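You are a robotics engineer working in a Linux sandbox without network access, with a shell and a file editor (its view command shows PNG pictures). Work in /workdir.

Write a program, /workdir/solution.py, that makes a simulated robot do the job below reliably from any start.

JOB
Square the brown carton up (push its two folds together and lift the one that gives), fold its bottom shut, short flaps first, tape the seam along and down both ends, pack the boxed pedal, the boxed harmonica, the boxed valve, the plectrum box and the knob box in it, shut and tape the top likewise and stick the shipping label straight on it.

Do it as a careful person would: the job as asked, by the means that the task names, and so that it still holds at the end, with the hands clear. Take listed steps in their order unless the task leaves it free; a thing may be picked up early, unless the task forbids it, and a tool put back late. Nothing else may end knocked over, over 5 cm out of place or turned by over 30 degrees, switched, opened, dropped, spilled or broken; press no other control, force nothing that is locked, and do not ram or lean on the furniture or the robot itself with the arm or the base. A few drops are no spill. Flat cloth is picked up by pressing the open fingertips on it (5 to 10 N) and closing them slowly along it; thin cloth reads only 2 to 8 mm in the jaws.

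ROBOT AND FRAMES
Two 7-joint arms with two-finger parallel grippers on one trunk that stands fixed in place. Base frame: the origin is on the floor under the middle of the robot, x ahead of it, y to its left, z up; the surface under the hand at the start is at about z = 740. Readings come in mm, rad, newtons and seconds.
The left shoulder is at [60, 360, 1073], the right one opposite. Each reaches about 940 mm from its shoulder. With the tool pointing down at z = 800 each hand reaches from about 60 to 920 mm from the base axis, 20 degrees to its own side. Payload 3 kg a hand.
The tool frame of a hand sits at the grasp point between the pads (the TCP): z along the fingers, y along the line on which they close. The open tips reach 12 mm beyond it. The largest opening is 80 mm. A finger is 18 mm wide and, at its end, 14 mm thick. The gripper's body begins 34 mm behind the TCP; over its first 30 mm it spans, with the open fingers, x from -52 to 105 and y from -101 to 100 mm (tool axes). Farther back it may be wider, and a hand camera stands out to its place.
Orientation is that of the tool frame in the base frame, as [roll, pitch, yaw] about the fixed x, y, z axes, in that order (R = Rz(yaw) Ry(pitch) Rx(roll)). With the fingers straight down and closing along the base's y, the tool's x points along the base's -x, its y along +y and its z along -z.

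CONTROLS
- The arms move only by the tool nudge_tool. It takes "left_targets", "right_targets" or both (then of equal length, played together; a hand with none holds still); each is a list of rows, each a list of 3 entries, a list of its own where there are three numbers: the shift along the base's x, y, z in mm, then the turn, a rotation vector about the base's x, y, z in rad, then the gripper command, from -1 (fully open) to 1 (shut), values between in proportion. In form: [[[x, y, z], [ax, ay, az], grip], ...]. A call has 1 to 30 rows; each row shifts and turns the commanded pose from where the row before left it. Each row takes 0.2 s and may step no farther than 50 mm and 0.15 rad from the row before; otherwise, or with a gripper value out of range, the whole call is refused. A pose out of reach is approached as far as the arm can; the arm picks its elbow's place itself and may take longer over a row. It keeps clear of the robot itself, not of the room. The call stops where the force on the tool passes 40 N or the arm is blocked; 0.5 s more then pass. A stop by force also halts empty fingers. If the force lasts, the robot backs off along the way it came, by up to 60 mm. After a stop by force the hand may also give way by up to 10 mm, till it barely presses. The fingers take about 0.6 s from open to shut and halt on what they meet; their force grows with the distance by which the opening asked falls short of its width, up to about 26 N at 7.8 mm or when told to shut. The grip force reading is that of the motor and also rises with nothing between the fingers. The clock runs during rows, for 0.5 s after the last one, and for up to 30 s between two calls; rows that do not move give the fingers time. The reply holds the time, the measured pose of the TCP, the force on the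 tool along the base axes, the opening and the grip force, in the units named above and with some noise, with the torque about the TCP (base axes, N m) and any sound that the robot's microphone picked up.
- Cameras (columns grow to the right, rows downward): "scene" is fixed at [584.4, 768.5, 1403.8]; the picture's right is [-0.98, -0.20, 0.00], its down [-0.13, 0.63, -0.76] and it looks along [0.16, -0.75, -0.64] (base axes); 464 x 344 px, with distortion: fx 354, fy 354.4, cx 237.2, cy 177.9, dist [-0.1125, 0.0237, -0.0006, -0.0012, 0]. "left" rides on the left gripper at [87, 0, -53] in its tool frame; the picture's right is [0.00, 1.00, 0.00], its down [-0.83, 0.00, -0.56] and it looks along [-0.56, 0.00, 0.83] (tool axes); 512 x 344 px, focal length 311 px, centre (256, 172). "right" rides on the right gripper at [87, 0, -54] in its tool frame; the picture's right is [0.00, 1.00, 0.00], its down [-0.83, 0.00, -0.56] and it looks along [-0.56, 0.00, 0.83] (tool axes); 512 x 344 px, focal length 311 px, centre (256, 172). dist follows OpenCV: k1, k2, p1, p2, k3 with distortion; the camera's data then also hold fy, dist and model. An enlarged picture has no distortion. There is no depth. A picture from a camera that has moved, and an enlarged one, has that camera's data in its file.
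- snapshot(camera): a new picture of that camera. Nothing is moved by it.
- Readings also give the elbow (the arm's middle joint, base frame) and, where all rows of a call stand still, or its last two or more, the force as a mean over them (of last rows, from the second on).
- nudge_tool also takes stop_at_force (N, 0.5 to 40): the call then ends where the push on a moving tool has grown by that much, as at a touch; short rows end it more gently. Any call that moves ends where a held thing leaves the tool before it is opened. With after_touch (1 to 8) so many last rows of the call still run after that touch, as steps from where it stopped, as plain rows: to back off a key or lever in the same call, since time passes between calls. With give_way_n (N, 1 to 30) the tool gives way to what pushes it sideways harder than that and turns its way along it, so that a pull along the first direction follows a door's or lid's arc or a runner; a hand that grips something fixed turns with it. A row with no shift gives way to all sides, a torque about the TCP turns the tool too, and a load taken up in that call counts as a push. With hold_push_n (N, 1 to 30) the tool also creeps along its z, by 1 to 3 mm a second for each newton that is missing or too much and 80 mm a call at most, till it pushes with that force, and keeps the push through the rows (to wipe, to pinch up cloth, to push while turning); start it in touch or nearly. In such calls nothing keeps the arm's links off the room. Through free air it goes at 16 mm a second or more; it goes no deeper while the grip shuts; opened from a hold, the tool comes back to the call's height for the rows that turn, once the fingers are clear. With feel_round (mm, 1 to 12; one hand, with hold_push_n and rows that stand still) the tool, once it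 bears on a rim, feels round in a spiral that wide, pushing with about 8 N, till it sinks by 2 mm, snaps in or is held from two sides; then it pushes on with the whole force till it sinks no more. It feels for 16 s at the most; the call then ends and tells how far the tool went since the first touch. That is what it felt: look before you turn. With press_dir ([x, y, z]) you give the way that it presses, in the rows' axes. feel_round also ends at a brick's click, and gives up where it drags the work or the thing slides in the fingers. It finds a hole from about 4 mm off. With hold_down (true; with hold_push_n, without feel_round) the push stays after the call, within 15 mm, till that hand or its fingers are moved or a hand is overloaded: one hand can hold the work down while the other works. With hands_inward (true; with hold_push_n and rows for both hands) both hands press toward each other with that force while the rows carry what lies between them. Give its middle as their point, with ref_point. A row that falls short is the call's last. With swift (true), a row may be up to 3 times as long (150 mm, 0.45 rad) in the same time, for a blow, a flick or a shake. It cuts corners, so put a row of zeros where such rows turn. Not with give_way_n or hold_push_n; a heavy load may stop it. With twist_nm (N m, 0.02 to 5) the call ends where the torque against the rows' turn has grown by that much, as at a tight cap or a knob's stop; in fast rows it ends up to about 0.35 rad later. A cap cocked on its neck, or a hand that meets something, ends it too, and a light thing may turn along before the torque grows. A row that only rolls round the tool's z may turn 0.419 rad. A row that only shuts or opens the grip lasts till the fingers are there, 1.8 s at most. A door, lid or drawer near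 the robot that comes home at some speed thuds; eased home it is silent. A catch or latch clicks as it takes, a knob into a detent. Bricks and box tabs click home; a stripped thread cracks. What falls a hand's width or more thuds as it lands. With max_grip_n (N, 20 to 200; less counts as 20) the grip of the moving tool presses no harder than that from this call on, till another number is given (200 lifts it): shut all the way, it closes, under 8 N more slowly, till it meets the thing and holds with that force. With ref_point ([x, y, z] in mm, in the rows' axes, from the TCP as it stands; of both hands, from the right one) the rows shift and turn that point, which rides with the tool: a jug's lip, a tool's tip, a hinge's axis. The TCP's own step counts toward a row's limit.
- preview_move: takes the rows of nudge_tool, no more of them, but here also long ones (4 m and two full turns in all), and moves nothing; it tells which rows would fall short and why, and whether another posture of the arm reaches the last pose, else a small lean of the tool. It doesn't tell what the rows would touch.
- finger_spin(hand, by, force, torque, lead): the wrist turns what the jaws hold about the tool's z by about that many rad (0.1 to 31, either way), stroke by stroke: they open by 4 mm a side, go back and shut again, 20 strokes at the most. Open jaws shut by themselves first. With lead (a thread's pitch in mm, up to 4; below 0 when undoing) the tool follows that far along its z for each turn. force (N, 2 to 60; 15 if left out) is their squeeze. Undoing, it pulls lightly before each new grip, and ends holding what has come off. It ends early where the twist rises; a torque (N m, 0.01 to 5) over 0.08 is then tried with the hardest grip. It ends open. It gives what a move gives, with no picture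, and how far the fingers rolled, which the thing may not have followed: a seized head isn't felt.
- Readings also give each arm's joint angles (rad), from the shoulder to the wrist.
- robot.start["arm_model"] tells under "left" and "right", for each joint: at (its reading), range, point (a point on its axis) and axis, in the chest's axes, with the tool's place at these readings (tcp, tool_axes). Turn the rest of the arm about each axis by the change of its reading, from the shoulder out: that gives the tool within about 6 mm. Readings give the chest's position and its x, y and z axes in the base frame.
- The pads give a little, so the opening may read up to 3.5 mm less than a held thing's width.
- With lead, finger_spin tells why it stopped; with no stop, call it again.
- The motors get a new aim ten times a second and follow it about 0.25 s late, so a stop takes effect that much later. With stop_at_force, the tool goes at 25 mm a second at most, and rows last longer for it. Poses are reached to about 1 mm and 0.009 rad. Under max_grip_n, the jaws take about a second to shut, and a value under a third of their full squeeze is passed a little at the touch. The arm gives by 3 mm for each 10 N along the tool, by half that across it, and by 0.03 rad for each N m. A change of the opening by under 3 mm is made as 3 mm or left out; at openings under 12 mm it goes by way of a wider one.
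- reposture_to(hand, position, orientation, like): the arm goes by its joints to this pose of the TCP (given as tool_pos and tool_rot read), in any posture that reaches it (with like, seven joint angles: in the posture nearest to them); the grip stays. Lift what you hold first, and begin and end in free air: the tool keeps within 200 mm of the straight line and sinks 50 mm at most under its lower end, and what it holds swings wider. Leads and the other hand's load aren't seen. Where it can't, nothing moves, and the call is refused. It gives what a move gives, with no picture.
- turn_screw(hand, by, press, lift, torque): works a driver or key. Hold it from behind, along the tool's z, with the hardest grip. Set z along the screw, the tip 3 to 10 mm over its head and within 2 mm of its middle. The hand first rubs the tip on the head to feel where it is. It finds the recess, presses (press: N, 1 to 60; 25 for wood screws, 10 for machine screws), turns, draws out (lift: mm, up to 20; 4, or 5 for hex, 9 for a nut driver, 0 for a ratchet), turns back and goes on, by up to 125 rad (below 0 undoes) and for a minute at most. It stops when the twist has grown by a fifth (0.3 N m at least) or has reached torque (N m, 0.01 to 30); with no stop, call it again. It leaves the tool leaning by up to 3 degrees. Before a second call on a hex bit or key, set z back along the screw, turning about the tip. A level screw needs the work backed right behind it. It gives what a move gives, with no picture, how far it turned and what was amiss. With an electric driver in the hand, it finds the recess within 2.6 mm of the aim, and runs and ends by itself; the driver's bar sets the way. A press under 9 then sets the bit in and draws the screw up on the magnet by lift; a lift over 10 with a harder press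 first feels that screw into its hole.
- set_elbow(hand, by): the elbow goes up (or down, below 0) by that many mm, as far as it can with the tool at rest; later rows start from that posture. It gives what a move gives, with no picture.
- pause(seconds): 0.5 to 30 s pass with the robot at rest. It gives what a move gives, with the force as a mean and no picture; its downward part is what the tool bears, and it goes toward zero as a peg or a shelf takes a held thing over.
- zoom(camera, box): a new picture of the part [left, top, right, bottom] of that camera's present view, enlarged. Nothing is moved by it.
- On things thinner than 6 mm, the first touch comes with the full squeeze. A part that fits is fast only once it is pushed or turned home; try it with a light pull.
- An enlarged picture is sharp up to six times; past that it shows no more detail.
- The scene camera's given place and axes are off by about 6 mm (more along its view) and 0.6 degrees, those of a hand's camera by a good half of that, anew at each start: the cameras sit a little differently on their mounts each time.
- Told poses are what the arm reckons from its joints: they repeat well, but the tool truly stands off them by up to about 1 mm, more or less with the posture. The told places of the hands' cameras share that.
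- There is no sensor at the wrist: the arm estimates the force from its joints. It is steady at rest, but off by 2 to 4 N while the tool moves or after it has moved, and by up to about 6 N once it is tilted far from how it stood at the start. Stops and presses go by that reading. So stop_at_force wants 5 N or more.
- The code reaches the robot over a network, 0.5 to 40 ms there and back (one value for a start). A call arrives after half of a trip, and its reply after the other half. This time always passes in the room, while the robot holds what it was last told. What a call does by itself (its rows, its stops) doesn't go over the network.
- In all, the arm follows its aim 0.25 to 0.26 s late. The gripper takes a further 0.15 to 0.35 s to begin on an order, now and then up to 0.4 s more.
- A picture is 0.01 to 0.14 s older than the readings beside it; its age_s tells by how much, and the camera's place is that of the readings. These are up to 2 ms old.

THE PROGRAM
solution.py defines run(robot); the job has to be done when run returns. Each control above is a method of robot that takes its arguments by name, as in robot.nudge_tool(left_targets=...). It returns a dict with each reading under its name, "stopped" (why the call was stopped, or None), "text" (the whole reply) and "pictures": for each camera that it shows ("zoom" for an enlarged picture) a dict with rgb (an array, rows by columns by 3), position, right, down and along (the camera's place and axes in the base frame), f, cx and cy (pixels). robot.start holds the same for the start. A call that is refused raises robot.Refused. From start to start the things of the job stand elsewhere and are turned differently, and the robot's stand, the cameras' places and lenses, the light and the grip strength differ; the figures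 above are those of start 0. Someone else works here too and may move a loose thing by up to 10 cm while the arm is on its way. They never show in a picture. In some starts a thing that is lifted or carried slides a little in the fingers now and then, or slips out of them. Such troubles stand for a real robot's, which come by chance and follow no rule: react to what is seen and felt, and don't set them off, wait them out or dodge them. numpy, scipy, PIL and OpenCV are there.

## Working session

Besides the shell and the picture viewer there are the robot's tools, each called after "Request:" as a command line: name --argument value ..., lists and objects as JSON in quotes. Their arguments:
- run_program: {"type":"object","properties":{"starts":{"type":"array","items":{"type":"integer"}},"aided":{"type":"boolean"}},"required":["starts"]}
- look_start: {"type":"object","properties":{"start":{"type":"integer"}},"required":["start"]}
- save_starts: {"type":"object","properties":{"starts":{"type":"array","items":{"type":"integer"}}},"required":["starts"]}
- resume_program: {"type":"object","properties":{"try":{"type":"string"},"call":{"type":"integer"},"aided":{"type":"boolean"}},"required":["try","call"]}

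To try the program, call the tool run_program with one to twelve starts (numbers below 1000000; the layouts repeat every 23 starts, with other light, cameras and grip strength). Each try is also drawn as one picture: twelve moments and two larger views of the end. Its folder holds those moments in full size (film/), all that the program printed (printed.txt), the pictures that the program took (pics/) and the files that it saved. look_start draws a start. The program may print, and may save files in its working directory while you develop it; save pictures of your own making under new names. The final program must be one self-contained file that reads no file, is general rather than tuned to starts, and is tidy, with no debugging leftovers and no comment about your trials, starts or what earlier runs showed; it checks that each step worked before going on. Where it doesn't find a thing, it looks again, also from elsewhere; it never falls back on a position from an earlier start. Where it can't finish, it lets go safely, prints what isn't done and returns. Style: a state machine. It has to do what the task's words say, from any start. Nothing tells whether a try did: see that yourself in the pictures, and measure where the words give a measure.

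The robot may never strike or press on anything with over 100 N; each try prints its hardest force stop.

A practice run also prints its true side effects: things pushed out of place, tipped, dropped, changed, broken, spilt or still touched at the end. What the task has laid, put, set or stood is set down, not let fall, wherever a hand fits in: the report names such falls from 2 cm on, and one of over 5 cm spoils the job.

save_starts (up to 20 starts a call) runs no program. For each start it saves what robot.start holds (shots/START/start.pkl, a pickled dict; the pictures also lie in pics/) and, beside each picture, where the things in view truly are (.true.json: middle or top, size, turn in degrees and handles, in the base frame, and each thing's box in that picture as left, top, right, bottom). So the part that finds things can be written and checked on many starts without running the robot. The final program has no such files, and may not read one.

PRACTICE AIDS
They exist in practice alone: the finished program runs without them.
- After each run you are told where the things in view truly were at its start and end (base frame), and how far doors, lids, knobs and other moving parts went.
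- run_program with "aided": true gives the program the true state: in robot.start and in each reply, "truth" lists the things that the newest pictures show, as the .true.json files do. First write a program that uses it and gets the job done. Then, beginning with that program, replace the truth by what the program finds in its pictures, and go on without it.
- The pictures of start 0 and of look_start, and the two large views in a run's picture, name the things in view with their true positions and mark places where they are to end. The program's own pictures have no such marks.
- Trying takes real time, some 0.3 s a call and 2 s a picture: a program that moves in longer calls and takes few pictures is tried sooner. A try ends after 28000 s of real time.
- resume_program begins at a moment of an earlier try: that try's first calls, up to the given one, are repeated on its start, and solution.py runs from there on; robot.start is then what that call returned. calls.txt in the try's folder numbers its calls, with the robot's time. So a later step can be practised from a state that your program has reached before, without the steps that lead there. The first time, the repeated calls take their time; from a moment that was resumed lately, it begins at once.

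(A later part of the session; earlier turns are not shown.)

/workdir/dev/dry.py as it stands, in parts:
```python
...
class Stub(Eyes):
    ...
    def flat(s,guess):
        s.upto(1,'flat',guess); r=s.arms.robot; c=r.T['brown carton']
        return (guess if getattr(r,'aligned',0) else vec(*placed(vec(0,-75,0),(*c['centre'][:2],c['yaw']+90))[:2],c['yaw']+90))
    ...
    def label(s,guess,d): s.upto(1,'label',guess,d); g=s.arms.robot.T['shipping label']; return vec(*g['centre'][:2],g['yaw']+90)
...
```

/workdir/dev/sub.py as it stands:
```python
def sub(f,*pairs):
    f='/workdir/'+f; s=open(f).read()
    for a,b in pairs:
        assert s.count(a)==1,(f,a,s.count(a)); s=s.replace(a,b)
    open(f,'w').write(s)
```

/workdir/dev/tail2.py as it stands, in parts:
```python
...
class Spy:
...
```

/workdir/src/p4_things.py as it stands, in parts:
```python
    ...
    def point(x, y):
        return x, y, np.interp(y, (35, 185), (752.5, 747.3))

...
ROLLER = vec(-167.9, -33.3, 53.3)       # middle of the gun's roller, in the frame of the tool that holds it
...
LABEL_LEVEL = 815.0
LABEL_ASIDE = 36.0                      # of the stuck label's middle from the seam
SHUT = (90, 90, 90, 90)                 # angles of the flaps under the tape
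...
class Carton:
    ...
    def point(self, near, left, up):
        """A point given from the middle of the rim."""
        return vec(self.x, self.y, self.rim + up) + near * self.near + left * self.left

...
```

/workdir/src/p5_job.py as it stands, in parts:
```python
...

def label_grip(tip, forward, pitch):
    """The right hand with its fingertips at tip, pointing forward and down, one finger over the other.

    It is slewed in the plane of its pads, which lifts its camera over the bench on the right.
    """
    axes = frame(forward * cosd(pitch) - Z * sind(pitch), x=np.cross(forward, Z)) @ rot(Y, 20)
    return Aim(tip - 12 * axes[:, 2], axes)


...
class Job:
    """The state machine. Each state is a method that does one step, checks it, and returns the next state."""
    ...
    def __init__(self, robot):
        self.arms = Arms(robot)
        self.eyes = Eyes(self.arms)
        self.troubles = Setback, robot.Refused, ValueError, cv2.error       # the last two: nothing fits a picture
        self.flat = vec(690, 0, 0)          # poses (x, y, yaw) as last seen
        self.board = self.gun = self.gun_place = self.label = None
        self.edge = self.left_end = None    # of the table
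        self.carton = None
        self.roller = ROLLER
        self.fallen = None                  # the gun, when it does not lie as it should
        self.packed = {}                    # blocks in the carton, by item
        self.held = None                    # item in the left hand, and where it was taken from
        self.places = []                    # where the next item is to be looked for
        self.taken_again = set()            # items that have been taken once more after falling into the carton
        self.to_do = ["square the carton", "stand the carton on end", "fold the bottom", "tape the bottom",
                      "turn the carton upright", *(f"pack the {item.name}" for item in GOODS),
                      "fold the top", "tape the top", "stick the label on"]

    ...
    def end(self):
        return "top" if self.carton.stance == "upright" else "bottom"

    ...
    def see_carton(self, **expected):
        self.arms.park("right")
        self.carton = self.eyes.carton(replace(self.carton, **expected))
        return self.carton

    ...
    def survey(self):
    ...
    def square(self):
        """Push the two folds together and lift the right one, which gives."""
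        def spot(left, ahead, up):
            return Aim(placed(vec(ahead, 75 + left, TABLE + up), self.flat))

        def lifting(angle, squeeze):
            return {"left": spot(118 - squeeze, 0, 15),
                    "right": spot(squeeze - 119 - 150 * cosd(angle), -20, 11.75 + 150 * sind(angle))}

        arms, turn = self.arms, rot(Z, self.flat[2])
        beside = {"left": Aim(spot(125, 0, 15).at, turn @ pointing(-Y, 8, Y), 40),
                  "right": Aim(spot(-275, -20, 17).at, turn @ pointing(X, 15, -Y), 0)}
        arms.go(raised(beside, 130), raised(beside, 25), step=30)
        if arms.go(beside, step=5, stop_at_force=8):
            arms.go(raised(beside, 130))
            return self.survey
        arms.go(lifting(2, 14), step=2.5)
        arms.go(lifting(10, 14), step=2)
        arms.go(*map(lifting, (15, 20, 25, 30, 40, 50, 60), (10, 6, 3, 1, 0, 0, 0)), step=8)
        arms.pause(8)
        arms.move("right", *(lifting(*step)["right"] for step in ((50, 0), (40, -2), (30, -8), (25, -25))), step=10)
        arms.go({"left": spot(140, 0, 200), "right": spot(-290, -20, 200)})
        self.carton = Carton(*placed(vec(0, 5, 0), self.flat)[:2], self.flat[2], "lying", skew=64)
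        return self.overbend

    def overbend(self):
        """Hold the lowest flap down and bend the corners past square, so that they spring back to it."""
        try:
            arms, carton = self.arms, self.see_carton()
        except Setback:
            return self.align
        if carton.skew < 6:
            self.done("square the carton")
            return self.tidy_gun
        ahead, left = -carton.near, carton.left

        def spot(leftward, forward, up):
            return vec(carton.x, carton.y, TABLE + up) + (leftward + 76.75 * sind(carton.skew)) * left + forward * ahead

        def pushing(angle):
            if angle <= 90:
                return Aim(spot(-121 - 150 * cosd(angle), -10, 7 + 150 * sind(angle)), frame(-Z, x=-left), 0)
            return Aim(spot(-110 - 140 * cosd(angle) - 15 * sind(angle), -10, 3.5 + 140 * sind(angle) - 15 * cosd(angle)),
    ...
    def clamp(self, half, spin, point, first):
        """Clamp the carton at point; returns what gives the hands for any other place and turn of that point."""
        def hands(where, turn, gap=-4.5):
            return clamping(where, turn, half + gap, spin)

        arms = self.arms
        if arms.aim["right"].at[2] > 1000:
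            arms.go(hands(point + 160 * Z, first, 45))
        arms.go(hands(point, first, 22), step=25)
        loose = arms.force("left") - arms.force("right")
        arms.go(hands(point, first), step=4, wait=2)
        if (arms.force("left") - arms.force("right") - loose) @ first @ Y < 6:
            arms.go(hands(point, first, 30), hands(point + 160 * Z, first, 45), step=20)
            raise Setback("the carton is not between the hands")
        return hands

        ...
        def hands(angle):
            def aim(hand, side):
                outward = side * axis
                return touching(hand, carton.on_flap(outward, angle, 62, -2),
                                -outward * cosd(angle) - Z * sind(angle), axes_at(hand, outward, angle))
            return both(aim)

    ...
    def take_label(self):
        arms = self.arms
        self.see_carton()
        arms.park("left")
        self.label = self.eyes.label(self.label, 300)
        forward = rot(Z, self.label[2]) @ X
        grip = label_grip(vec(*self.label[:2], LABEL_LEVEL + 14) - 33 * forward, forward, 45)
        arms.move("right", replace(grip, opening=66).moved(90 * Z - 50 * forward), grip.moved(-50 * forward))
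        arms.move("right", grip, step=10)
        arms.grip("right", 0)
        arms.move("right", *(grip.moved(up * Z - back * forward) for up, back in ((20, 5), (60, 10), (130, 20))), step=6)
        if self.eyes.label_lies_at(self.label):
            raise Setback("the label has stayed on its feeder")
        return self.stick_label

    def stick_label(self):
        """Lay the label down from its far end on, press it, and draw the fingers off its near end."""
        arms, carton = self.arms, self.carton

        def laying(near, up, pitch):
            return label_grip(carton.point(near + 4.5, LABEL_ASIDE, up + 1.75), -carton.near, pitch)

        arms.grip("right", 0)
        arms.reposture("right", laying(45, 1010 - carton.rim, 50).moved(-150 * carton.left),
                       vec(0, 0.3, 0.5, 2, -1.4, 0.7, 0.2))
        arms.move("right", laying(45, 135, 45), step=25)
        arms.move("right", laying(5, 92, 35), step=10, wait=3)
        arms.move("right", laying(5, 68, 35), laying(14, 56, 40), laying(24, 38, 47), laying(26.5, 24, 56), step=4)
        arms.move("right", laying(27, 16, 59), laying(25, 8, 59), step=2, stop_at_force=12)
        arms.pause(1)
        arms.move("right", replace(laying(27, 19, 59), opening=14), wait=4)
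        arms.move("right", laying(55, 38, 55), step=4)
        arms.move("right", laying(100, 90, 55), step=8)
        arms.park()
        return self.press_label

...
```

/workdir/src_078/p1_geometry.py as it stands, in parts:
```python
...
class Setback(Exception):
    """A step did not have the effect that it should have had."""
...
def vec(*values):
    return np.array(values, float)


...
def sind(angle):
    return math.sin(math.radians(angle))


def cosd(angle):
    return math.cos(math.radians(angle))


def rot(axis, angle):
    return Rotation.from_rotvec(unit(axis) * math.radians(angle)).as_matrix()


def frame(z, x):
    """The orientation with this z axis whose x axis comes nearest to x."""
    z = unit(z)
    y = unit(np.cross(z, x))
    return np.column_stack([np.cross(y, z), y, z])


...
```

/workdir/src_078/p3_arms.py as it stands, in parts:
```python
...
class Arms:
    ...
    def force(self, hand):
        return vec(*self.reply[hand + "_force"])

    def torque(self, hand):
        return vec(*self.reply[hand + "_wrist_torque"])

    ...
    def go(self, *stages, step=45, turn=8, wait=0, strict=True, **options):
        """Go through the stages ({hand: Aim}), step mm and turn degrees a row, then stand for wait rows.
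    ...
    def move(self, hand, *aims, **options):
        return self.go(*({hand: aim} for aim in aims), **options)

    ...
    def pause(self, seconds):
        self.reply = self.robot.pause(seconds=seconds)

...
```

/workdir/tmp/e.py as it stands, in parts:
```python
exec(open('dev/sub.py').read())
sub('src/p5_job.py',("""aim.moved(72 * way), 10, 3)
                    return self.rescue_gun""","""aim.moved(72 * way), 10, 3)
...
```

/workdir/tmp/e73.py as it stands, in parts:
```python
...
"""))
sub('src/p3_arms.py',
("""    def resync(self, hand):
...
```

Request:
resume_program --try "077_start33" --call 47 --aided true

```text
start 33: the program ran to its end; ended at 112 s after 15 calls; force stops 0; side effects: order pedal is still touched; picture: runs/083_start33/film.png
truly, at the start (base frame, mm): brown carton middle [655.0, 58.0, 742.0], turned -83.0 degrees; boxed pedal middle [629.0, 279.0, 764.0], turned 103.0 degrees; brown carton inside top [611.0, 52.0, 818.0], turned -83.0 degrees; boxed harmonica middle [707.0, 296.0, 757.0], turned 103.0 degrees; boxed valve middle [775.0, 312.0, 759.0], turned 103.0 degrees; plectrum box middle [853.0, 286.0, 756.0], turned 103.0 degrees; knob box middle [834.0, 368.0, 758.0], turned 103.0 degrees; shipping label middle [688.0, -456.0, 815.0], turned -96.0 degrees; brown carton back bottom flap middle [586.0, -102.0, 751.0], turned to 0.0 degrees (shut 90.0, open 0.0); brown carton back wall middle [674.0, -91.0, 751.0], turned to 178.0 degrees (shut 90.0, open 0.0); goods board middle [736.0, 303.0, 744.0], turned 103.0 degrees; red tape gun middle [681.0, -283.0, 769.0], turned 0.0 degrees; brown carton front bottom flap middle [567.0, 46.0, 742.0], turned to 0.0 degrees (shut 90.0, open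 0.0); brown carton left bottom flap middle [567.0, 82.0, 748.0], turned to 0.0 degrees (shut 90.0, open 0.0); brown carton left wall middle [651.0, 92.0, 748.0], turned to 2.0 degrees (shut 90.0, open 0.0); brown carton back top flap middle [762.0, -80.0, 751.0], turned to 0.0 degrees (shut 90.0, open 0.0)
truly, at the end (base frame, mm): brown carton middle [658.0, 58.0, 742.0], turned -82.0 degrees; boxed pedal middle [630.0, 279.0, 764.0], turned 103.0 degrees; brown carton inside top [614.0, 52.0, 819.0], turned -82.0 degrees; boxed harmonica middle [708.0, 297.0, 757.0], turned 103.0 degrees; boxed valve middle [776.0, 312.0, 759.0], turned 103.0 degrees; plectrum box middle [854.0, 286.0, 756.0], turned 103.0 degrees; knob box middle [836.0, 368.0, 758.0], turned 103.0 degrees; shipping label middle [636.0, -50.0, 753.0], turned -97.0 degrees; brown carton left wall middle [653.0, 93.0, 748.0], turned to 2.0 degrees (shut 90.0, open 0.0); brown carton left bottom flap middle [569.0, 81.0, 748.0], turned to 0.0 degrees (shut 90.0, open 0.0); brown carton left top flap middle [737.0, 105.0, 748.0], turned to 0.0 degrees (shut 90.0, open 0.0); brown carton front bottom flap middle [570.0, 46.0, 742.0], turned to 0.1 degrees (shut 90.0, open 0.0); brown carton front top flap middle [746.0, 71.0, 742.0], turned to 0.0 degrees (shut 90.0, open 0.0); brown carton back bottom flap middle [591.0, -102.0, 751.0], turned to 0.5 degrees (shut 90.0, open 0.0); goods board middle [737.0, 303.0, 744.0], turned 103.0 degrees; brown carton back wall middle [679.0, -90.0, 751.0], turned to 178.0 degrees (shut 90.0, open 0.0)
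truly, parts that move: brown carton back bottom flap turns from 90 (shut) to 0 (open) degrees: 0 at the start, 0 to 0.5 on the way, 0.5 at the end; brown carton back wall turns from 90 (shut) to 0 (open) degrees: 178 at the start, 178 to 178 on the way, 178 at the end; brown carton front bottom flap turns from 90 (shut) to 0 (open) degrees: 0 at the start, 0 to 0.1 on the way, 0.1 at the end; brown carton left bottom flap turns from 90 (shut) to 0 (open) degrees: 0 at the start, 0 to 0 on the way, 0 at the end; brown carton left wall turns from 90 (shut) to 0 (open) degrees: 2 at the start, 2 to 2 on the way, 2 at the end; brown carton back top flap turns from 90 (shut) to 0 (open) degrees: 0 at the start, 0 to 0 on the way, 0 at the end; brown carton left top flap turns from 90 (shut) to 0 (open) degrees: 0 at the start, 0 to 0 on the way, 0 at the end; brown carton front top flap turns from 90 (shut) to 0 (open) degrees: 0 at the start, 0 to 0 on the way, 0 at the end
True
laid [640.0, -51.0, 769.0] -98.0 1 [597.  -42.5 779.5] [ 0.2 -0.3  1.3] 0.3
opened [637.0, -50.0, 767.0] -97.0 1 [596.8 -42.5 778.7] [ 1.5  2.1 -0.9] 14.5
False
pushed [641.0, -50.0, 766.0] -97.0 1 [600.7 -43.4 774. ] [-2.3 -0.1  3.2] 14.2
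eased [640.0, -50.0, 765.0] -97.0 1 [592.8 -43.  782.5] [ 0.8  0.7 -1.3] 14.5
back [636.0, -50.0, 753.0] -97.0 1 [566.9 -40.1 800.1] [-0.5  0.7 -3. ] 14.5
end [636.0, -50.0, 753.0] -97.0 1 [521.3 -34.4 852.3] [ 1.5 -0.8 -1.3] 14.5
```

```bash
cd /workdir && cat > dev/e45.py <<'E'
exec(open('dev/sub.py').read())
sub('src/p3_arms.py',
('''    def torque(self, hand):
''','''    def spreading(self):
        """The force that pushes the left hand away from the right one."""
        return (self.force("left") - self.force("right")) / 2

    def torque(self, hand):
'''))
sub('src/p5_job.py',
('''def label_grip(tip, forward, pitch):
    """The right hand with its fingertips at tip, pointing forward and down, one finger over the other.

    It is slewed in the plane of its pads, which lifts its camera over the bench on the right.
    """
    axes = frame(forward * cosd(pitch) - Z * sind(pitch), x=np.cross(forward, Z)) @ rot(Y, 20)
''','''def label_grip(tip, forward, pitch, slew):
    """The right hand with its fingertips at tip, pointing forward and down, one finger over the other.

    It is slewed in the plane of its pads, which lifts its camera over the bench on the right.
    """
    axes = frame(forward * cosd(pitch) - Z * sind(pitch), x=np.cross(forward, Z)) @ rot(Y, slew)
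'''),
('''        self.roller = ROLLER
        self.fallen = None ''','''        self.roller = ROLLER
        self.slew = None                    # of the fingers on the label
        self.fallen = None '''),
('''            return {"left": spot(118 - squeeze, 0, 15),''','''            return {"left": spot(118 - squeeze, 0, 12.5),'''),
('''        arms.go(lifting(2, 14), step=2.5)
''','''        loose = arms.spreading()
        arms.go({"left": spot(125, 0, 12.5)}, lifting(2, 14), step=2.5)
        if (arms.spreading() - loose) @ turn @ Y < 16:
            raise Setback("the folds are not between the fingers")
'''),
('''        except Setback:
            return self.align
        if carton.skew < 6:
''','''        except Setback:
            return self.align
        if carton.skew > 77:
            return self.align
        if carton.skew < 6:
'''),
('''        loose = arms.force("left") - arms.force("right")
        arms.go(hands(point, first), step=4, wait=2)
        if (arms.force("left") - arms.force("right") - loose) @ first @ Y < 6:
''','''        loose = arms.spreading()
        arms.go(hands(point, first), step=4, wait=2)
        if (arms.spreading() - loose) @ first @ Y < 3:
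'''),
('''        forward = rot(Z, self.label[2]) @ X
        grip = label_grip(vec(*self.label[:2], LABEL_LEVEL + 14) - 33 * forward, forward, 45)
''','''        forward, self.slew = rot(Z, self.label[2]) @ X, np.interp(self.label[2], (0, 18), (20, 36))
        grip = label_grip(vec(*self.label[:2], LABEL_LEVEL + 14) - 33 * forward, forward, 45, self.slew)
'''),
('''        """Lay the label down from its far end on, press it, and draw the fingers off its near end."""
        arms, carton = self.arms, self.carton

        def laying(near, up, pitch):
            return label_grip(carton.point(near + 4.5, LABEL_ASIDE, up + 1.75), -carton.near, pitch)
''','''        """Lay the label down from its far end on, and shear its glue off the finger by pushing on with open jaws."""
        arms, carton = self.arms, self.carton

        def laying(near, up, pitch):
            steeper = (self.slew - 20) / 4      # keeps the gripper's body off the carton's edge
            return label_grip(carton.point(near + 4.5, LABEL_ASIDE, up + 1.75), -carton.near, pitch + steeper, self.slew)
'''),
('''        arms.move("right", laying(27, 16, 59), laying(25, 8, 59), step=2, stop_at_force=12)
        arms.pause(1)
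        arms.move("right", replace(laying(27, 19, 59), opening=14), wait=4)
        arms.move("right", laying(55, 38, 55), step=4)
''','''        arms.move("right", laying(27, 16, 59), laying(26.5, 13, 59), step=2, stop_at_force=12)
        arms.grip("right", 14)
        arms.move("right", laying(22, 8, 61), step=1.5, stop_at_force=15)
        arms.move("right", laying(30, 19, 59), laying(55, 38, 55), step=3.5)
'''))
E
python3 dev/e45.py && cat > dev/x6.py <<'E'

class Low(Carton):
    @property
    def rim(self): return 749.8
def run(robot):
    global VLOG, SLOG, LOG
    LOG = open('log.txt', 'w'); VLOG, SLOG = open('vision.txt', 'w'), open('states.txt', 'w')
    job = Job(Spy(robot)); arms, eyes = job.arms, job.eyes
    for _ in range(3):
        try: job.survey(); break
        except Setback as e: print(e)
    state = job.align
    while state != job.square: state = state()
    job.carton = carton = Low(job.edge + 120, job.flat[1] - 80, -7, 'upright', SHUT)
    job.see_carton = lambda: carton
    job.take_label(); job.stick_label()
    arms.robot.truth = {}; flat = eyes.flat(job.flat)
    t = arms.robot.truth.get('shipping label'); print('slew', job.slew, 'wanted', carton.point(0, LABEL_ASIDE, 0), t and t['centre'], t and t['yaw'], 'flat', job.flat, flat, flush=True)
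    del job.see_carton; job.carton = None; state = job.align
    while state != job.overbend: state = state()
    print(job.see_carton())
E
python3 dev/b.py exp=dev/x6.py && timeout 100 python3 dev/dry.py 4 2>&1 | tail -8; python3 dev/b.py exp=dev/x6.py
```

```text
Traceback (most recent call last):
  File "/workdir/dev/dry.py", line 104, in <module>
    r.state=state.__name__; k+=1; r.log+=[r.state] if r.state in('align',) else []; g0=r.gun; state=state()
                                                                                                    ~~~~~^^
  File "/workdir/src/p5_job.py", line 265, in square
    raise Setback("the folds are not between the fingers")
Setback: the folds are not between the fingers
```

```bash
cd /workdir && grep -n "force" dev/dry.py dev/fake.py | cut -c1-260; sed -n 95,112p dev/dry.py | cut -c1-260
```

```text
dev/dry.py:15:            r.update({h+'_tool_pos':p.tolist(),h+'_tool_rot':Rotation.from_matrix(R).as_euler('xyz').tolist(),h+'_force':[0,f,0],h+'_wrist_torque':[0.1,0.1,0],h+'_opening':max(s.open[h],s.width[h]) if s.open[h]<1 else s.open[h],h+'_joint angles':
dev/dry.py:54:        return s.rep('as was asked' if 'stop_at_force' in kw and s.state in('align','overbend') else None)
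dev/dry.py:87:    def feel(s,aim_at,values,normal,force):
dev/dry.py:88:        v=8.8 if normal[2]>.9 else -112 if force==7 else 119; s.arms.move('right',aim_at(values[0]),aim_at(v)); s.arms.robot.n+=6; return v
dev/fake.py:14:            r.update({h + '_tool_pos': p.tolist(), h + '_tool_rot': Rot.from_matrix(R).as_euler('xyz').tolist(), h + '_force': [0, 0, 0], h + '_wrist_torque': [0, 0, 0], h + '_opening': s.open[h], h + '_finger_force': 0, h + '_joint angles': s.q
dev/fake.py:36:        return s.rep('as was asked' if 'stop_at_force' in kw else None)
    i=int(a); T=dict(L[i]); st=pickle.load(open(f'/workdir/shots/{i}/start.pkl','rb')); lab=T['shipping label']
    T.setdefault('red tape gun',dict(centre=[700,lab['centre'][1]+165],yaw=0)); v=T['boxed valve']; p=T['boxed pedal']; d=unit(vec(*v['centre'][:2])-p['centre'][:2])
    T.setdefault('goods board',dict(centre=[*(vec(*p['centre'][:2])+110*d),744],yaw=v['yaw'],size=[170,310,9]))
    T['label feeder']=dict(centre=placed(vec(26,0,777.5),(*lab['centre'][:2],lab['yaw']+90)),yaw=lab['yaw'],size=[120,118,75])
    edge=560 if max(T['brown carton']['centre'][0],T['red tape gun']['centre'][0])>738 else 510
    r=Fake(st,T,edge); g=T['red tape gun']; r.gun=vec(*placed(vec(35,11,0),(*g['centre'][:2],g['yaw']))[:2],g['yaw']); r.put={}; r.log=[]; r.sy=[0,-1,-1,0,2,0,-1,-1,0,2,0,1,-2,-1,0,0,-2,-1,0,1,-1,-2,0][i]*50
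    j=J(r); j.eyes=Stub(j.arms); state=j.survey; k=0
    while state and k<70:
        if os.environ.get('PUSH') and state.__name__=='take_gun' and r.state=='fold_long': j.carton=replace(j.carton,x=j.carton.x+28,y=j.carton.y+10,yaw=j.carton.yaw+18)
        r.state=state.__name__; k+=1; r.log+=[r.state] if r.state in('align',) else []; g0=r.gun; state=state()
        if r.state=='align': r.aligned=1
        if r.gun is not g0 and r.state=='tidy_gun': r.log.append('shift%s'%(r.gun-g0).round())
    print('==',i,'edge',edge,'calls',r.n,'pics',r.pics,'t %.0f'%r.t,'rep',getattr(r,'rp',0),'flat',j.flat.round(),*r.log,j.to_do or '')
    for (s_,k_),(b,m) in r.worst.items(): print('   ',s_,m)
```

```bash
cd /workdir && sed -n 10,16p dev/dry.py | cut -c1-300
```

```text
        s.cmd={h:kin.fk(h,s.q[h])[:2] for h in SIDE}; s.open={h:80 for h in SIDE}; s.width={h:0 for h in SIDE}; s.gone=set()
    def rep(s, stopped=None):
        s.n+=1; r=dict(time_s=s.t,stopped=stopped,text='heard: snap'); d=abs(s.cmd['left'][0][1]-s.cmd['right'][0][1])/2
        for h in SIDE:
            p,R=s.cmd[h]; f=max(0,(135 if s.state=='stand' else 100)-d)*SIDE[h]*(s.state in('stand','turn_upright','fetch_back'))
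            r.update({h+'_tool_pos':p.tolist(),h+'_tool_rot':Rotation.from_matrix(R).as_euler('xyz').tolist(),h+'_force':[0,f,0],h+'_wrist_torque':[0.1,0.1,0],h+'_opening':max(s.open[h],s.width[h]) if s.open[h]<1 else s.open[h],h+'_joint angles':s.q[h].round(2).tolist()})
        return r
```

Request:
run_program --starts '[110,111,43,24,33]' --aided true

```text
start 110: the program crashed; ended at 170 s after 75 calls; force stops 0; side effects: order label is still touched; picture: runs/084_start110/film.png
truly, at the start (base frame, mm): brown carton middle [722.0, 60.0, 742.0], turned -96.0 degrees; boxed pedal middle [824.0, 299.0, 764.0], turned -88.0 degrees; brown carton inside top [678.0, 65.0, 818.0], turned -96.0 degrees; boxed harmonica middle [744.0, 296.0, 757.0], turned -88.0 degrees; boxed valve middle [674.0, 294.0, 759.0], turned -88.0 degrees; plectrum box middle [603.0, 334.0, 756.0], turned -88.0 degrees; knob box middle [605.0, 250.0, 758.0], turned -88.0 degrees; shipping label middle [778.0, -458.0, 815.0], turned -75.0 degrees; brown carton back bottom flap middle [618.0, -79.0, 751.0], turned to 0.0 degrees (shut 90.0, open 0.0); brown carton back wall middle [706.0, -89.0, 751.0], turned to 178.0 degrees (shut 90.0, open 0.0); goods board middle [714.0, 295.0, 744.0], turned -88.0 degrees; red tape gun middle [727.0, -288.0, 769.0], turned 1.0 degrees; brown carton back top flap middle [794.0, -98.0, 751.0], turned to 0.0 degrees (shut 90.0, open 0.0); brown carton left bottom flap middle [642.0, 104.0, 748.0], turned to 0.0 degrees (shut 90.0, open 0.0); brown carton front bottom flap middle [634.0, 70.0, 742.0], turned to 0.0 degrees (shut 90.0, open 0.0); brown carton left wall middle [726.0, 95.0, 748.0], turned to 2.0 degrees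 (shut 90.0, open 0.0)
truly, at the end (base frame, mm): boxed pedal middle [824.0, 299.0, 764.0], turned -88.0 degrees; brown carton inside top [617.0, 61.0, 818.0], turned -89.0 degrees; boxed harmonica middle [744.0, 296.0, 757.0], turned -88.0 degrees; boxed valve middle [674.0, 294.0, 759.0], turned -88.0 degrees; plectrum box middle [603.0, 334.0, 756.0], turned -88.0 degrees; knob box middle [605.0, 250.0, 758.0], turned -88.0 degrees; shipping label middle [645.0, -221.0, 779.0], turned -82.0 degrees; brown carton left wall middle [661.0, 97.0, 748.0], turned to 2.0 degrees (shut 90.0, open 0.0); brown carton right wall middle [664.0, -123.0, 744.0], turned to 2.0 degrees (shut 90.0, open 0.0); brown carton right bottom flap middle [579.0, -124.0, 744.0], turned to 0.0 degrees (shut 90.0, open 0.0); brown carton left top flap middle [746.0, 98.0, 748.0], turned to 0.0 degrees (shut 90.0, open 0.0); brown carton left bottom flap middle [576.0, 96.0, 748.0], turned to 0.0 degrees (shut 90.0, open 0.0); red tape gun middle [727.0, -288.0, 769.0], turned 1.0 degrees; goods board middle [714.0, 295.0, 744.0], turned -88.0 degrees; brown carton back wall middle [663.0, -88.0, 751.0], turned to 178.0 degrees (shut 90.0, open 0.0); brown carton right top flap middle [749.0, -122.0, 744.0], turned to 0.0 degrees (shut 90.0, open 0.0)
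truly, parts that move: brown carton back bottom flap turns from 90 (shut) to 0 (open) degrees: 0 at the start, 0 to 0 on the way, 0 at the end; brown carton back wall turns from 90 (shut) to 0 (open) degrees: 178 at the start, 178 to 178 on the way, 178 at the end; brown carton back top flap turns from 90 (shut) to 0 (open) degrees: 0 at the start, 0 to 0 on the way, 0 at the end; brown carton left bottom flap turns from 90 (shut) to 0 (open) degrees: 0 at the start, 0 to 0 on the way, 0 at the end; brown carton front bottom flap turns from 90 (shut) to 0 (open) degrees: 0 at the start, 0 to 0.1 on the way, 0.1 at the end; brown carton left wall turns from 90 (shut) to 0 (open) degrees: 2 at the start, 2 to 2 on the way, 2 at the end; brown carton front top flap turns from 90 (shut) to 0 (open) degrees: 0 at the start, 0 to 0 on the way, 0 at the end; brown carton left top flap turns from 90 (shut) to 0 (open) degrees: 0 at the start, 0 to 0 on the way, 0 at the end
slew 33.197685559996046 wanted [634.7029 -62.0835 749.8   ] [522.0, -432.0, 1065.0] -150.0 flat [667.8516 -17.8152   0.8349] [663.0804 -16.5262   0.5841]
Traceback (most recent call last):
  File "solution.py", line 2147, in run
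    while state != job.overbend: state = state()
                                         ~~~~~^^
  File "solution.py", line 2108, in outer
    return inner(self)
  File "solution.py", line 1268, in square
    arms.go(raised(beside, 130), raised(beside, 25), step=30)
    ~~~~~~~^^^^^^^^^^^^^^^^^^^^^^^^^^^^^^^^^^^^^^^^^^^^^^^^^^
  File "solution.py", line 334, in go
    raise Dropped(stopped)
<run_path>.Dropped: stopped in row 18 (right hand): the held thing left the tool; the commanded pose is now the measured one

start 111: the program ran to its end; ended at 248 s after 110 calls; force stops 0; side effects: none; picture: runs/084_start111/film.png
truly, at the start (base frame, mm): brown carton middle [728.0, 106.0, 742.0], turned -93.0 degrees; boxed pedal middle [837.0, 327.0, 764.0], turned -99.0 degrees; brown carton inside top [683.0, 108.0, 818.0], turned -93.0 degrees; boxed harmonica middle [758.0, 340.0, 757.0], turned -99.0 degrees; boxed valve middle [689.0, 351.0, 759.0], turned -99.0 degrees; plectrum box middle [626.0, 404.0, 756.0], turned -99.0 degrees; knob box middle [613.0, 321.0, 758.0], turned -99.0 degrees; shipping label middle [817.0, -418.0, 815.0], turned -68.0 degrees; brown carton back bottom flap middle [630.0, -39.0, 751.0], turned to 0.0 degrees (shut 90.0, open 0.0); brown carton right bottom flap middle [632.0, -74.0, 744.0], turned to -0.0 degrees (shut 90.0, open 0.0); goods board middle [728.0, 345.0, 744.0], turned -99.0 degrees; brown carton back wall middle [719.0, -44.0, 751.0], turned to 178.0 degrees (shut 90.0, open 0.0); brown carton right wall middle [717.0, -79.0, 744.0], turned to 2.0 degrees (shut 90.0, open 0.0); brown carton left bottom flap middle [645.0, 146.0, 748.0], turned to 0.0 degrees (shut 90.0, open 0.0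); brown carton front bottom flap middle [639.0, 111.0, 742.0], turned to 0.0 degrees (shut 90.0, open 0.0); red tape gun middle [770.0, -240.0, 769.0], turned 0.0 degrees
truly, at the end (base frame, mm): brown carton middle [716.0, 103.0, 742.0], turned -90.0 degrees; boxed pedal middle [837.0, 327.0, 764.0], turned -99.0 degrees; brown carton inside top [672.0, 103.0, 818.0], turned -90.0 degrees; boxed harmonica middle [758.0, 340.0, 757.0], turned -99.0 degrees; shipping label middle [689.0, -3.0, 808.0], turned -97.0 degrees; cress seedling middle [550.0, -620.0, 913.0], turned 80.0 degrees; brown carton left bottom flap middle [631.0, 146.0, 776.0], turned to 0.0 degrees (shut 90.0, open 0.0); brown carton back bottom flap middle [627.0, -34.0, 806.0], turned to 0.4 degrees (shut 90.0, open 0.0); brown carton left wall middle [716.0, 145.0, 776.0], turned to 23.7 degrees (shut 90.0, open 0.0); brown carton front bottom flap middle [627.0, 104.0, 742.0], turned to 0.1 degrees (shut 90.0, open 0.0); brown carton back wall middle [715.0, -34.0, 806.0], turned to 156.3 degrees (shut 90.0, open 0.0); brown carton left top flap middle [801.0, 145.0, 776.0], turned to 0.0 degrees (shut 90.0, open 0.0); brown carton right bottom flap middle [630.0, -76.0, 772.0], turned to -0.0 degrees (shut 90.0, open 0.0); brown carton back top flap middle [804.0, -35.0, 806.0], turned to 0.0 degrees (shut 90.0, open 0.0); brown carton right wall middle [715.0, -76.0, 772.0], turned to 23.7 degrees (shut 90.0, open 0.0); brown carton front top flap middle [805.0, 103.0, 742.0], turned to 0.1 degrees (shut 90.0, open 0.0)
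truly, parts that move: brown carton back bottom flap turns from 90 (shut) to 0 (open) degrees: 0 at the start, 0 to 0.5 on the way, 0.4 at the end; brown carton right bottom flap turns from 90 (shut) to 0 (open) degrees: -0 at the start, -0.1 to -0 on the way, -0 at the end; brown carton back wall turns from 90 (shut) to 0 (open) degrees: 178 at the start, 119.5 to 178 on the way, 156.3 at the end; brown carton right wall turns from 90 (shut) to 0 (open) degrees: 2 at the start, 2 to 60.5 on the way, 23.7 at the end; brown carton left bottom flap turns from 90 (shut) to 0 (open) degrees: 0 at the start, 0 to 0 on the way, 0 at the end; brown carton front bottom flap turns from 90 (shut) to 0 (open) degrees: 0 at the start, 0 to 0.1 on the way, 0.1 at the end; kitchen scale tare button slides from 0 (shut) to 2 (open) mm: -0 at the start, -0 to -0 on the way, -0 at the end; brown carton left wall turns from 90 (shut) to 0 (open) degrees: 2 at the start, 2 to 60.5 on the way, 23.7 at the end
the flat carton is not to be seen
slew 36.0 wanted [683.8157 -14.0779 749.8   ] [699.0, -15.0, 753.0] -96.0 flat [715.9474  30.1904   0.5371] [724.4239  30.4696   1.6618]
Carton(x=np.float64(715.3342519262943), y=np.float64(34.15211157516249), yaw=np.float64(-0.1158878924197174), stance='lying', flaps=(0, 0, 0, 0), skew=np.float64(65.27032606848577))

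start 43: the program ran to its end; ended at 201 s after 89 calls; force stops 0; side effects: none; picture: runs/084_start43/film.png
truly, at the start (base frame, mm): brown carton middle [696.0, 12.0, 742.0], turned -91.0 degrees; boxed pedal middle [846.0, 236.0, 764.0], turned -91.0 degrees; brown carton inside top [652.0, 12.0, 818.0], turned -91.0 degrees; boxed harmonica middle [766.0, 237.0, 757.0], turned -91.0 degrees; boxed valve middle [696.0, 238.0, 759.0], turned -91.0 degrees; plectrum box middle [626.0, 281.0, 756.0], turned -91.0 degrees; knob box middle [625.0, 197.0, 758.0], turned -91.0 degrees; shipping label middle [664.0, -522.0, 815.0], turned -76.0 degrees; brown carton back bottom flap middle [606.0, -137.0, 751.0], turned to 0.0 degrees (shut 90.0, open 0.0); brown carton back wall middle [695.0, -138.0, 751.0], turned to 178.0 degrees (shut 90.0, open 0.0); red tape gun middle [729.0, -326.0, 769.0], turned -8.0 degrees; brown carton back top flap middle [784.0, -139.0, 751.0], turned to 0.0 degrees (shut 90.0, open 0.0); brown carton front bottom flap middle [607.0, 13.0, 742.0], turned to 0.0 degrees (shut 90.0, open 0.0); brown carton left bottom flap middle [612.0, 48.0, 748.0], turned to 0.0 degrees (shut 90.0, open 0.0); brown carton left wall middle [697.0, 47.0, 748.0], turned to 2.0 degrees (shut 90.0, open 0.0); brown carton front top flap middle [785.0, 11.0, 742.0], turned to 0.0 degrees (shut 90.0, open 0.0)
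truly, at the end (base frame, mm): brown carton middle [668.0, 5.0, 742.0], turned -89.0 degrees; boxed pedal middle [846.0, 236.0, 764.0], turned -91.0 degrees; brown carton inside top [624.0, 4.0, 818.0], turned -89.0 degrees; boxed harmonica middle [766.0, 237.0, 757.0], turned -91.0 degrees; boxed valve middle [696.0, 238.0, 759.0], turned -91.0 degrees; plectrum box middle [626.0, 281.0, 756.0], turned -91.0 degrees; knob box middle [625.0, 197.0, 758.0], turned -91.0 degrees; shipping label middle [639.0, -100.0, 809.0], turned -96.0 degrees; brown carton left bottom flap middle [582.0, 46.0, 776.0], turned to 0.0 degrees (shut 90.0, open 0.0); brown carton left wall middle [667.0, 48.0, 776.0], turned to 24.3 degrees (shut 90.0, open 0.0); brown carton back bottom flap middle [583.0, -134.0, 807.0], turned to 0.5 degrees (shut 90.0, open 0.0); brown carton front bottom flap middle [580.0, 3.0, 742.0], turned to 0.1 degrees (shut 90.0, open 0.0); brown carton back wall middle [672.0, -131.0, 807.0], turned to 155.7 degrees (shut 90.0, open 0.0); brown carton left top flap middle [752.0, 50.0, 776.0], turned to 0.0 degrees (shut 90.0, open 0.0); label feeder middle [689.0, -515.0, 777.0], turned -76.0 degrees; brown carton right bottom flap middle [588.0, -176.0, 773.0], turned to -0.1 degrees (shut 90.0, open 0.0)
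truly, parts that move: brown carton back bottom flap turns from 90 (shut) to 0 (open) degrees: 0 at the start, 0 to 0.5 on the way, 0.5 at the end; brown carton back wall turns from 90 (shut) to 0 (open) degrees: 178 at the start, 118.3 to 178 on the way, 155.7 at the end; brown carton back top flap turns from 90 (shut) to 0 (open) degrees: 0 at the start, 0 to 0 on the way, 0 at the end; brown carton front bottom flap turns from 90 (shut) to 0 (open) degrees: 0 at the start, 0 to 0.1 on the way, 0.1 at the end; brown carton left bottom flap turns from 90 (shut) to 0 (open) degrees: 0 at the start, 0 to 0 on the way, 0 at the end; brown carton left wall turns from 90 (shut) to 0 (open) degrees: 2 at the start, 2 to 61.7 on the way, 24.3 at the end; brown carton front top flap turns from 90 (shut) to 0 (open) degrees: 0 at the start, 0 to 0 on the way, 0 at the end; kitchen scale tare button slides from 0 (shut) to 2 (open) mm: -0 at the start, -0 to -0 on the way, -0 at the end
slew 32.82907202307287 wanted [ 635.506  -112.8208  749.8   ] [639.0, -110.0, 753.0] -96.0 flat [665.985  -68.5525  -0.091 ] [670.9106 -65.7389   1.2786]
Carton(x=np.float64(671.1249011452397), y=np.float64(-62.061343962502086), yaw=np.float64(1.1718907552047704), stance='lying', flaps=(0, 0, 0, 0), skew=np.float64(64.41904131498501))

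start 24: the program ran to its end; ended at 203 s after 89 calls; force stops 0; side effects: none; picture: runs/084_start24/film.png
truly, at the start (base frame, mm): brown carton middle [715.0, 24.0, 742.0], turned -79.0 degrees; boxed pedal middle [586.0, 286.0, 764.0], turned 84.0 degrees; brown carton inside top [671.0, 15.0, 818.0], turned -79.0 degrees; boxed harmonica middle [666.0, 279.0, 757.0], turned 84.0 degrees; boxed valve middle [736.0, 272.0, 759.0], turned 84.0 degrees; plectrum box middle [801.0, 223.0, 756.0], turned 84.0 degrees; knob box middle [809.0, 307.0, 758.0], turned 84.0 degrees; shipping label middle [743.0, -506.0, 815.0], turned -74.0 degrees; brown carton back bottom flap middle [655.0, -140.0, 751.0], turned to 0.0 degrees (shut 90.0, open 0.0); brown carton back wall middle [742.0, -124.0, 751.0], turned to 178.0 degrees (shut 90.0, open 0.0); brown carton back top flap middle [829.0, -108.0, 751.0], turned to 0.0 degrees (shut 90.0, open 0.0); goods board middle [696.0, 276.0, 744.0], turned 84.0 degrees; red tape gun middle [701.0, -331.0, 769.0], turned 0.0 degrees; brown carton front bottom flap middle [627.0, 7.0, 742.0], turned to 0.0 degrees (shut 90.0, open 0.0); brown carton left bottom flap middle [625.0, 43.0, 748.0], turned to 0.0 degrees (shut 90.0, open 0.0); brown carton left wall middle [708.0, 58.0, 748.0], turned to 2.0 degrees (shut 90.0, open 0.0)
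truly, at the end (base frame, mm): brown carton middle [668.0, 25.0, 742.0], turned -89.0 degrees; brown carton inside top [623.0, 24.0, 818.0], turned -89.0 degrees; boxed harmonica middle [666.0, 279.0, 757.0], turned 84.0 degrees; boxed valve middle [736.0, 272.0, 759.0], turned 84.0 degrees; plectrum box middle [801.0, 223.0, 756.0], turned 84.0 degrees; knob box middle [809.0, 307.0, 758.0], turned 84.0 degrees; shipping label middle [633.0, -80.0, 808.0], turned -97.0 degrees; brown carton left bottom flap middle [583.0, 66.0, 775.0], turned to 0.0 degrees (shut 90.0, open 0.0); brown carton left wall middle [668.0, 67.0, 775.0], turned to 23.6 degrees (shut 90.0, open 0.0); brown carton back bottom flap middle [581.0, -113.0, 805.0], turned to 0.5 degrees (shut 90.0, open 0.0); brown carton front bottom flap middle [579.0, 24.0, 742.0], turned to 0.1 degrees (shut 90.0, open 0.0); brown carton back wall middle [669.0, -113.0, 806.0], turned to 156.4 degrees (shut 90.0, open 0.0); brown carton left top flap middle [753.0, 68.0, 775.0], turned to 0.0 degrees (shut 90.0, open 0.0); brown carton right bottom flap middle [585.0, -155.0, 772.0], turned to -0.1 degrees (shut 90.0, open 0.0); brown carton back top flap middle [758.0, -112.0, 806.0], turned to 0.0 degrees (shut 90.0, open 0.0); brown carton right wall middle [670.0, -155.0, 772.0], turned to 23.6 degrees (shut 90.0, open 0.0)
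truly, parts that move: brown carton back bottom flap turns from 90 (shut) to 0 (open) degrees: 0 at the start, 0 to 0.5 on the way, 0.5 at the end; brown carton back wall turns from 90 (shut) to 0 (open) degrees: 178 at the start, 120.5 to 178 on the way, 156.4 at the end; brown carton back top flap turns from 90 (shut) to 0 (open) degrees: 0 at the start, 0 to 0 on the way, 0 at the end; brown carton front bottom flap turns from 90 (shut) to 0 (open) degrees: 0 at the start, 0 to 0.1 on the way, 0.1 at the end; brown carton left bottom flap turns from 90 (shut) to 0 (open) degrees: 0 at the start, 0 to 0 on the way, 0 at the end; brown carton left wall turns from 90 (shut) to 0 (open) degrees: 2 at the start, 2 to 59.6 on the way, 23.6 at the end; kitchen scale tare button slides from 0 (shut) to 2 (open) mm: -0 at the start, -0 to -0 on the way, -0 at the end; brown carton left top flap turns from 90 (shut) to 0 (open) degrees: 0 at the start, 0 to 0 on the way, 0 at the end
slew 34.747551184447744 wanted [635.4279 -92.9163 749.8   ] [633.0, -91.0, 753.0] -96.0 flat [668.2612 -48.6479   0.171 ] [668.4156 -46.9637   0.8643]
Carton(x=np.float64(668.9136786398483), y=np.float64(-43.424258751818265), yaw=np.float64(0.48629920700828794), stance='lying', flaps=(0, 0, 0, 0), skew=np.float64(65.16331222293881))

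start 33: the program ran to its end; ended at 198 s after 89 calls; force stops 0; side effects: none; picture: runs/084_start33/film.png
truly, at the start (base frame, mm): brown carton middle [655.0, 58.0, 742.0], turned -83.0 degrees; boxed pedal middle [629.0, 279.0, 764.0], turned 103.0 degrees; brown carton inside top [611.0, 52.0, 818.0], turned -83.0 degrees; boxed harmonica middle [707.0, 296.0, 757.0], turned 103.0 degrees; boxed valve middle [775.0, 312.0, 759.0], turned 103.0 degrees; plectrum box middle [853.0, 286.0, 756.0], turned 103.0 degrees; knob box middle [834.0, 368.0, 758.0], turned 103.0 degrees; shipping label middle [688.0, -456.0, 815.0], turned -96.0 degrees; brown carton back bottom flap middle [586.0, -102.0, 751.0], turned to 0.0 degrees (shut 90.0, open 0.0); brown carton back wall middle [674.0, -91.0, 751.0], turned to 178.0 degrees (shut 90.0, open 0.0); goods board middle [736.0, 303.0, 744.0], turned 103.0 degrees; red tape gun middle [681.0, -283.0, 769.0], turned 0.0 degrees; brown carton front bottom flap middle [567.0, 46.0, 742.0], turned to 0.0 degrees (shut 90.0, open 0.0); brown carton left bottom flap middle [567.0, 82.0, 748.0], turned to 0.0 degrees (shut 90.0, open 0.0); brown carton left wall middle [651.0, 92.0, 748.0], turned to 2.0 degrees (shut 90.0, open 0.0); brown carton back top flap middle [762.0, -80.0, 751.0], turned to 0.0 degrees (shut 90.0, open 0.0)
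truly, at the end (base frame, mm): brown carton middle [665.0, 47.0, 742.0], turned -89.0 degrees; boxed pedal middle [629.0, 279.0, 764.0], turned 103.0 degrees; brown carton inside top [621.0, 47.0, 818.0], turned -89.0 degrees; boxed harmonica middle [707.0, 296.0, 757.0], turned 103.0 degrees; boxed valve middle [775.0, 312.0, 759.0], turned 103.0 degrees; plectrum box middle [853.0, 286.0, 756.0], turned 103.0 degrees; knob box middle [834.0, 368.0, 758.0], turned 103.0 degrees; shipping label middle [630.0, -60.0, 806.0], turned -96.0 degrees; brown carton left bottom flap middle [580.0, 88.0, 775.0], turned to 0.0 degrees (shut 90.0, open 0.0); cress seedling middle [500.0, -670.0, 913.0], turned 80.0 degrees; brown carton left wall middle [665.0, 89.0, 775.0], turned to 23.1 degrees (shut 90.0, open 0.0); brown carton back bottom flap middle [578.0, -92.0, 804.0], turned to 0.5 degrees (shut 90.0, open 0.0); brown carton front bottom flap middle [576.0, 46.0, 742.0], turned to 0.1 degrees (shut 90.0, open 0.0); brown carton back wall middle [667.0, -90.0, 804.0], turned to 156.9 degrees (shut 90.0, open 0.0); brown carton left top flap middle [750.0, 90.0, 775.0], turned to 0.0 degrees (shut 90.0, open 0.0); brown carton right bottom flap middle [583.0, -133.0, 771.0], turned to -0.1 degrees (shut 90.0, open 0.0)
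truly, parts that move: brown carton back bottom flap turns from 90 (shut) to 0 (open) degrees: 0 at the start, 0 to 0.5 on the way, 0.5 at the end; brown carton back wall turns from 90 (shut) to 0 (open) degrees: 178 at the start, 120.6 to 178 on the way, 156.9 at the end; brown carton front bottom flap turns from 90 (shut) to 0 (open) degrees: 0 at the start, 0 to 0.1 on the way, 0.1 at the end; brown carton left bottom flap turns from 90 (shut) to 0 (open) degrees: 0 at the start, 0 to 0 on the way, 0 at the end; brown carton left wall turns from 90 (shut) to 0 (open) degrees: 2 at the start, 2 to 59.4 on the way, 23.1 at the end; brown carton back top flap turns from 90 (shut) to 0 (open) degrees: 0 at the start, 0 to 0 on the way, 0 at the end; brown carton left top flap turns from 90 (shut) to 0 (open) degrees: 0 at the start, 0 to 0 on the way, 0 at the end; brown carton front top flap turns from 90 (shut) to 0 (open) degrees: 0 at the start, 0 to 0 on the way, 0 at the end
slew 20.0 wanted [632.8036 -70.5631 749.8   ] [631.0, -69.0, 753.0] -96.0 flat [664.4457 -26.2947   0.1939] [665.5838 -25.1833   0.5747]
Carton(x=np.float64(665.6573292452217), y=np.float64(-21.398584019773967), yaw=np.float64(0.9996278984367871), stance='lying', flaps=(0, 0, 0, 0), skew=np.float64(66.00722484552568))
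```

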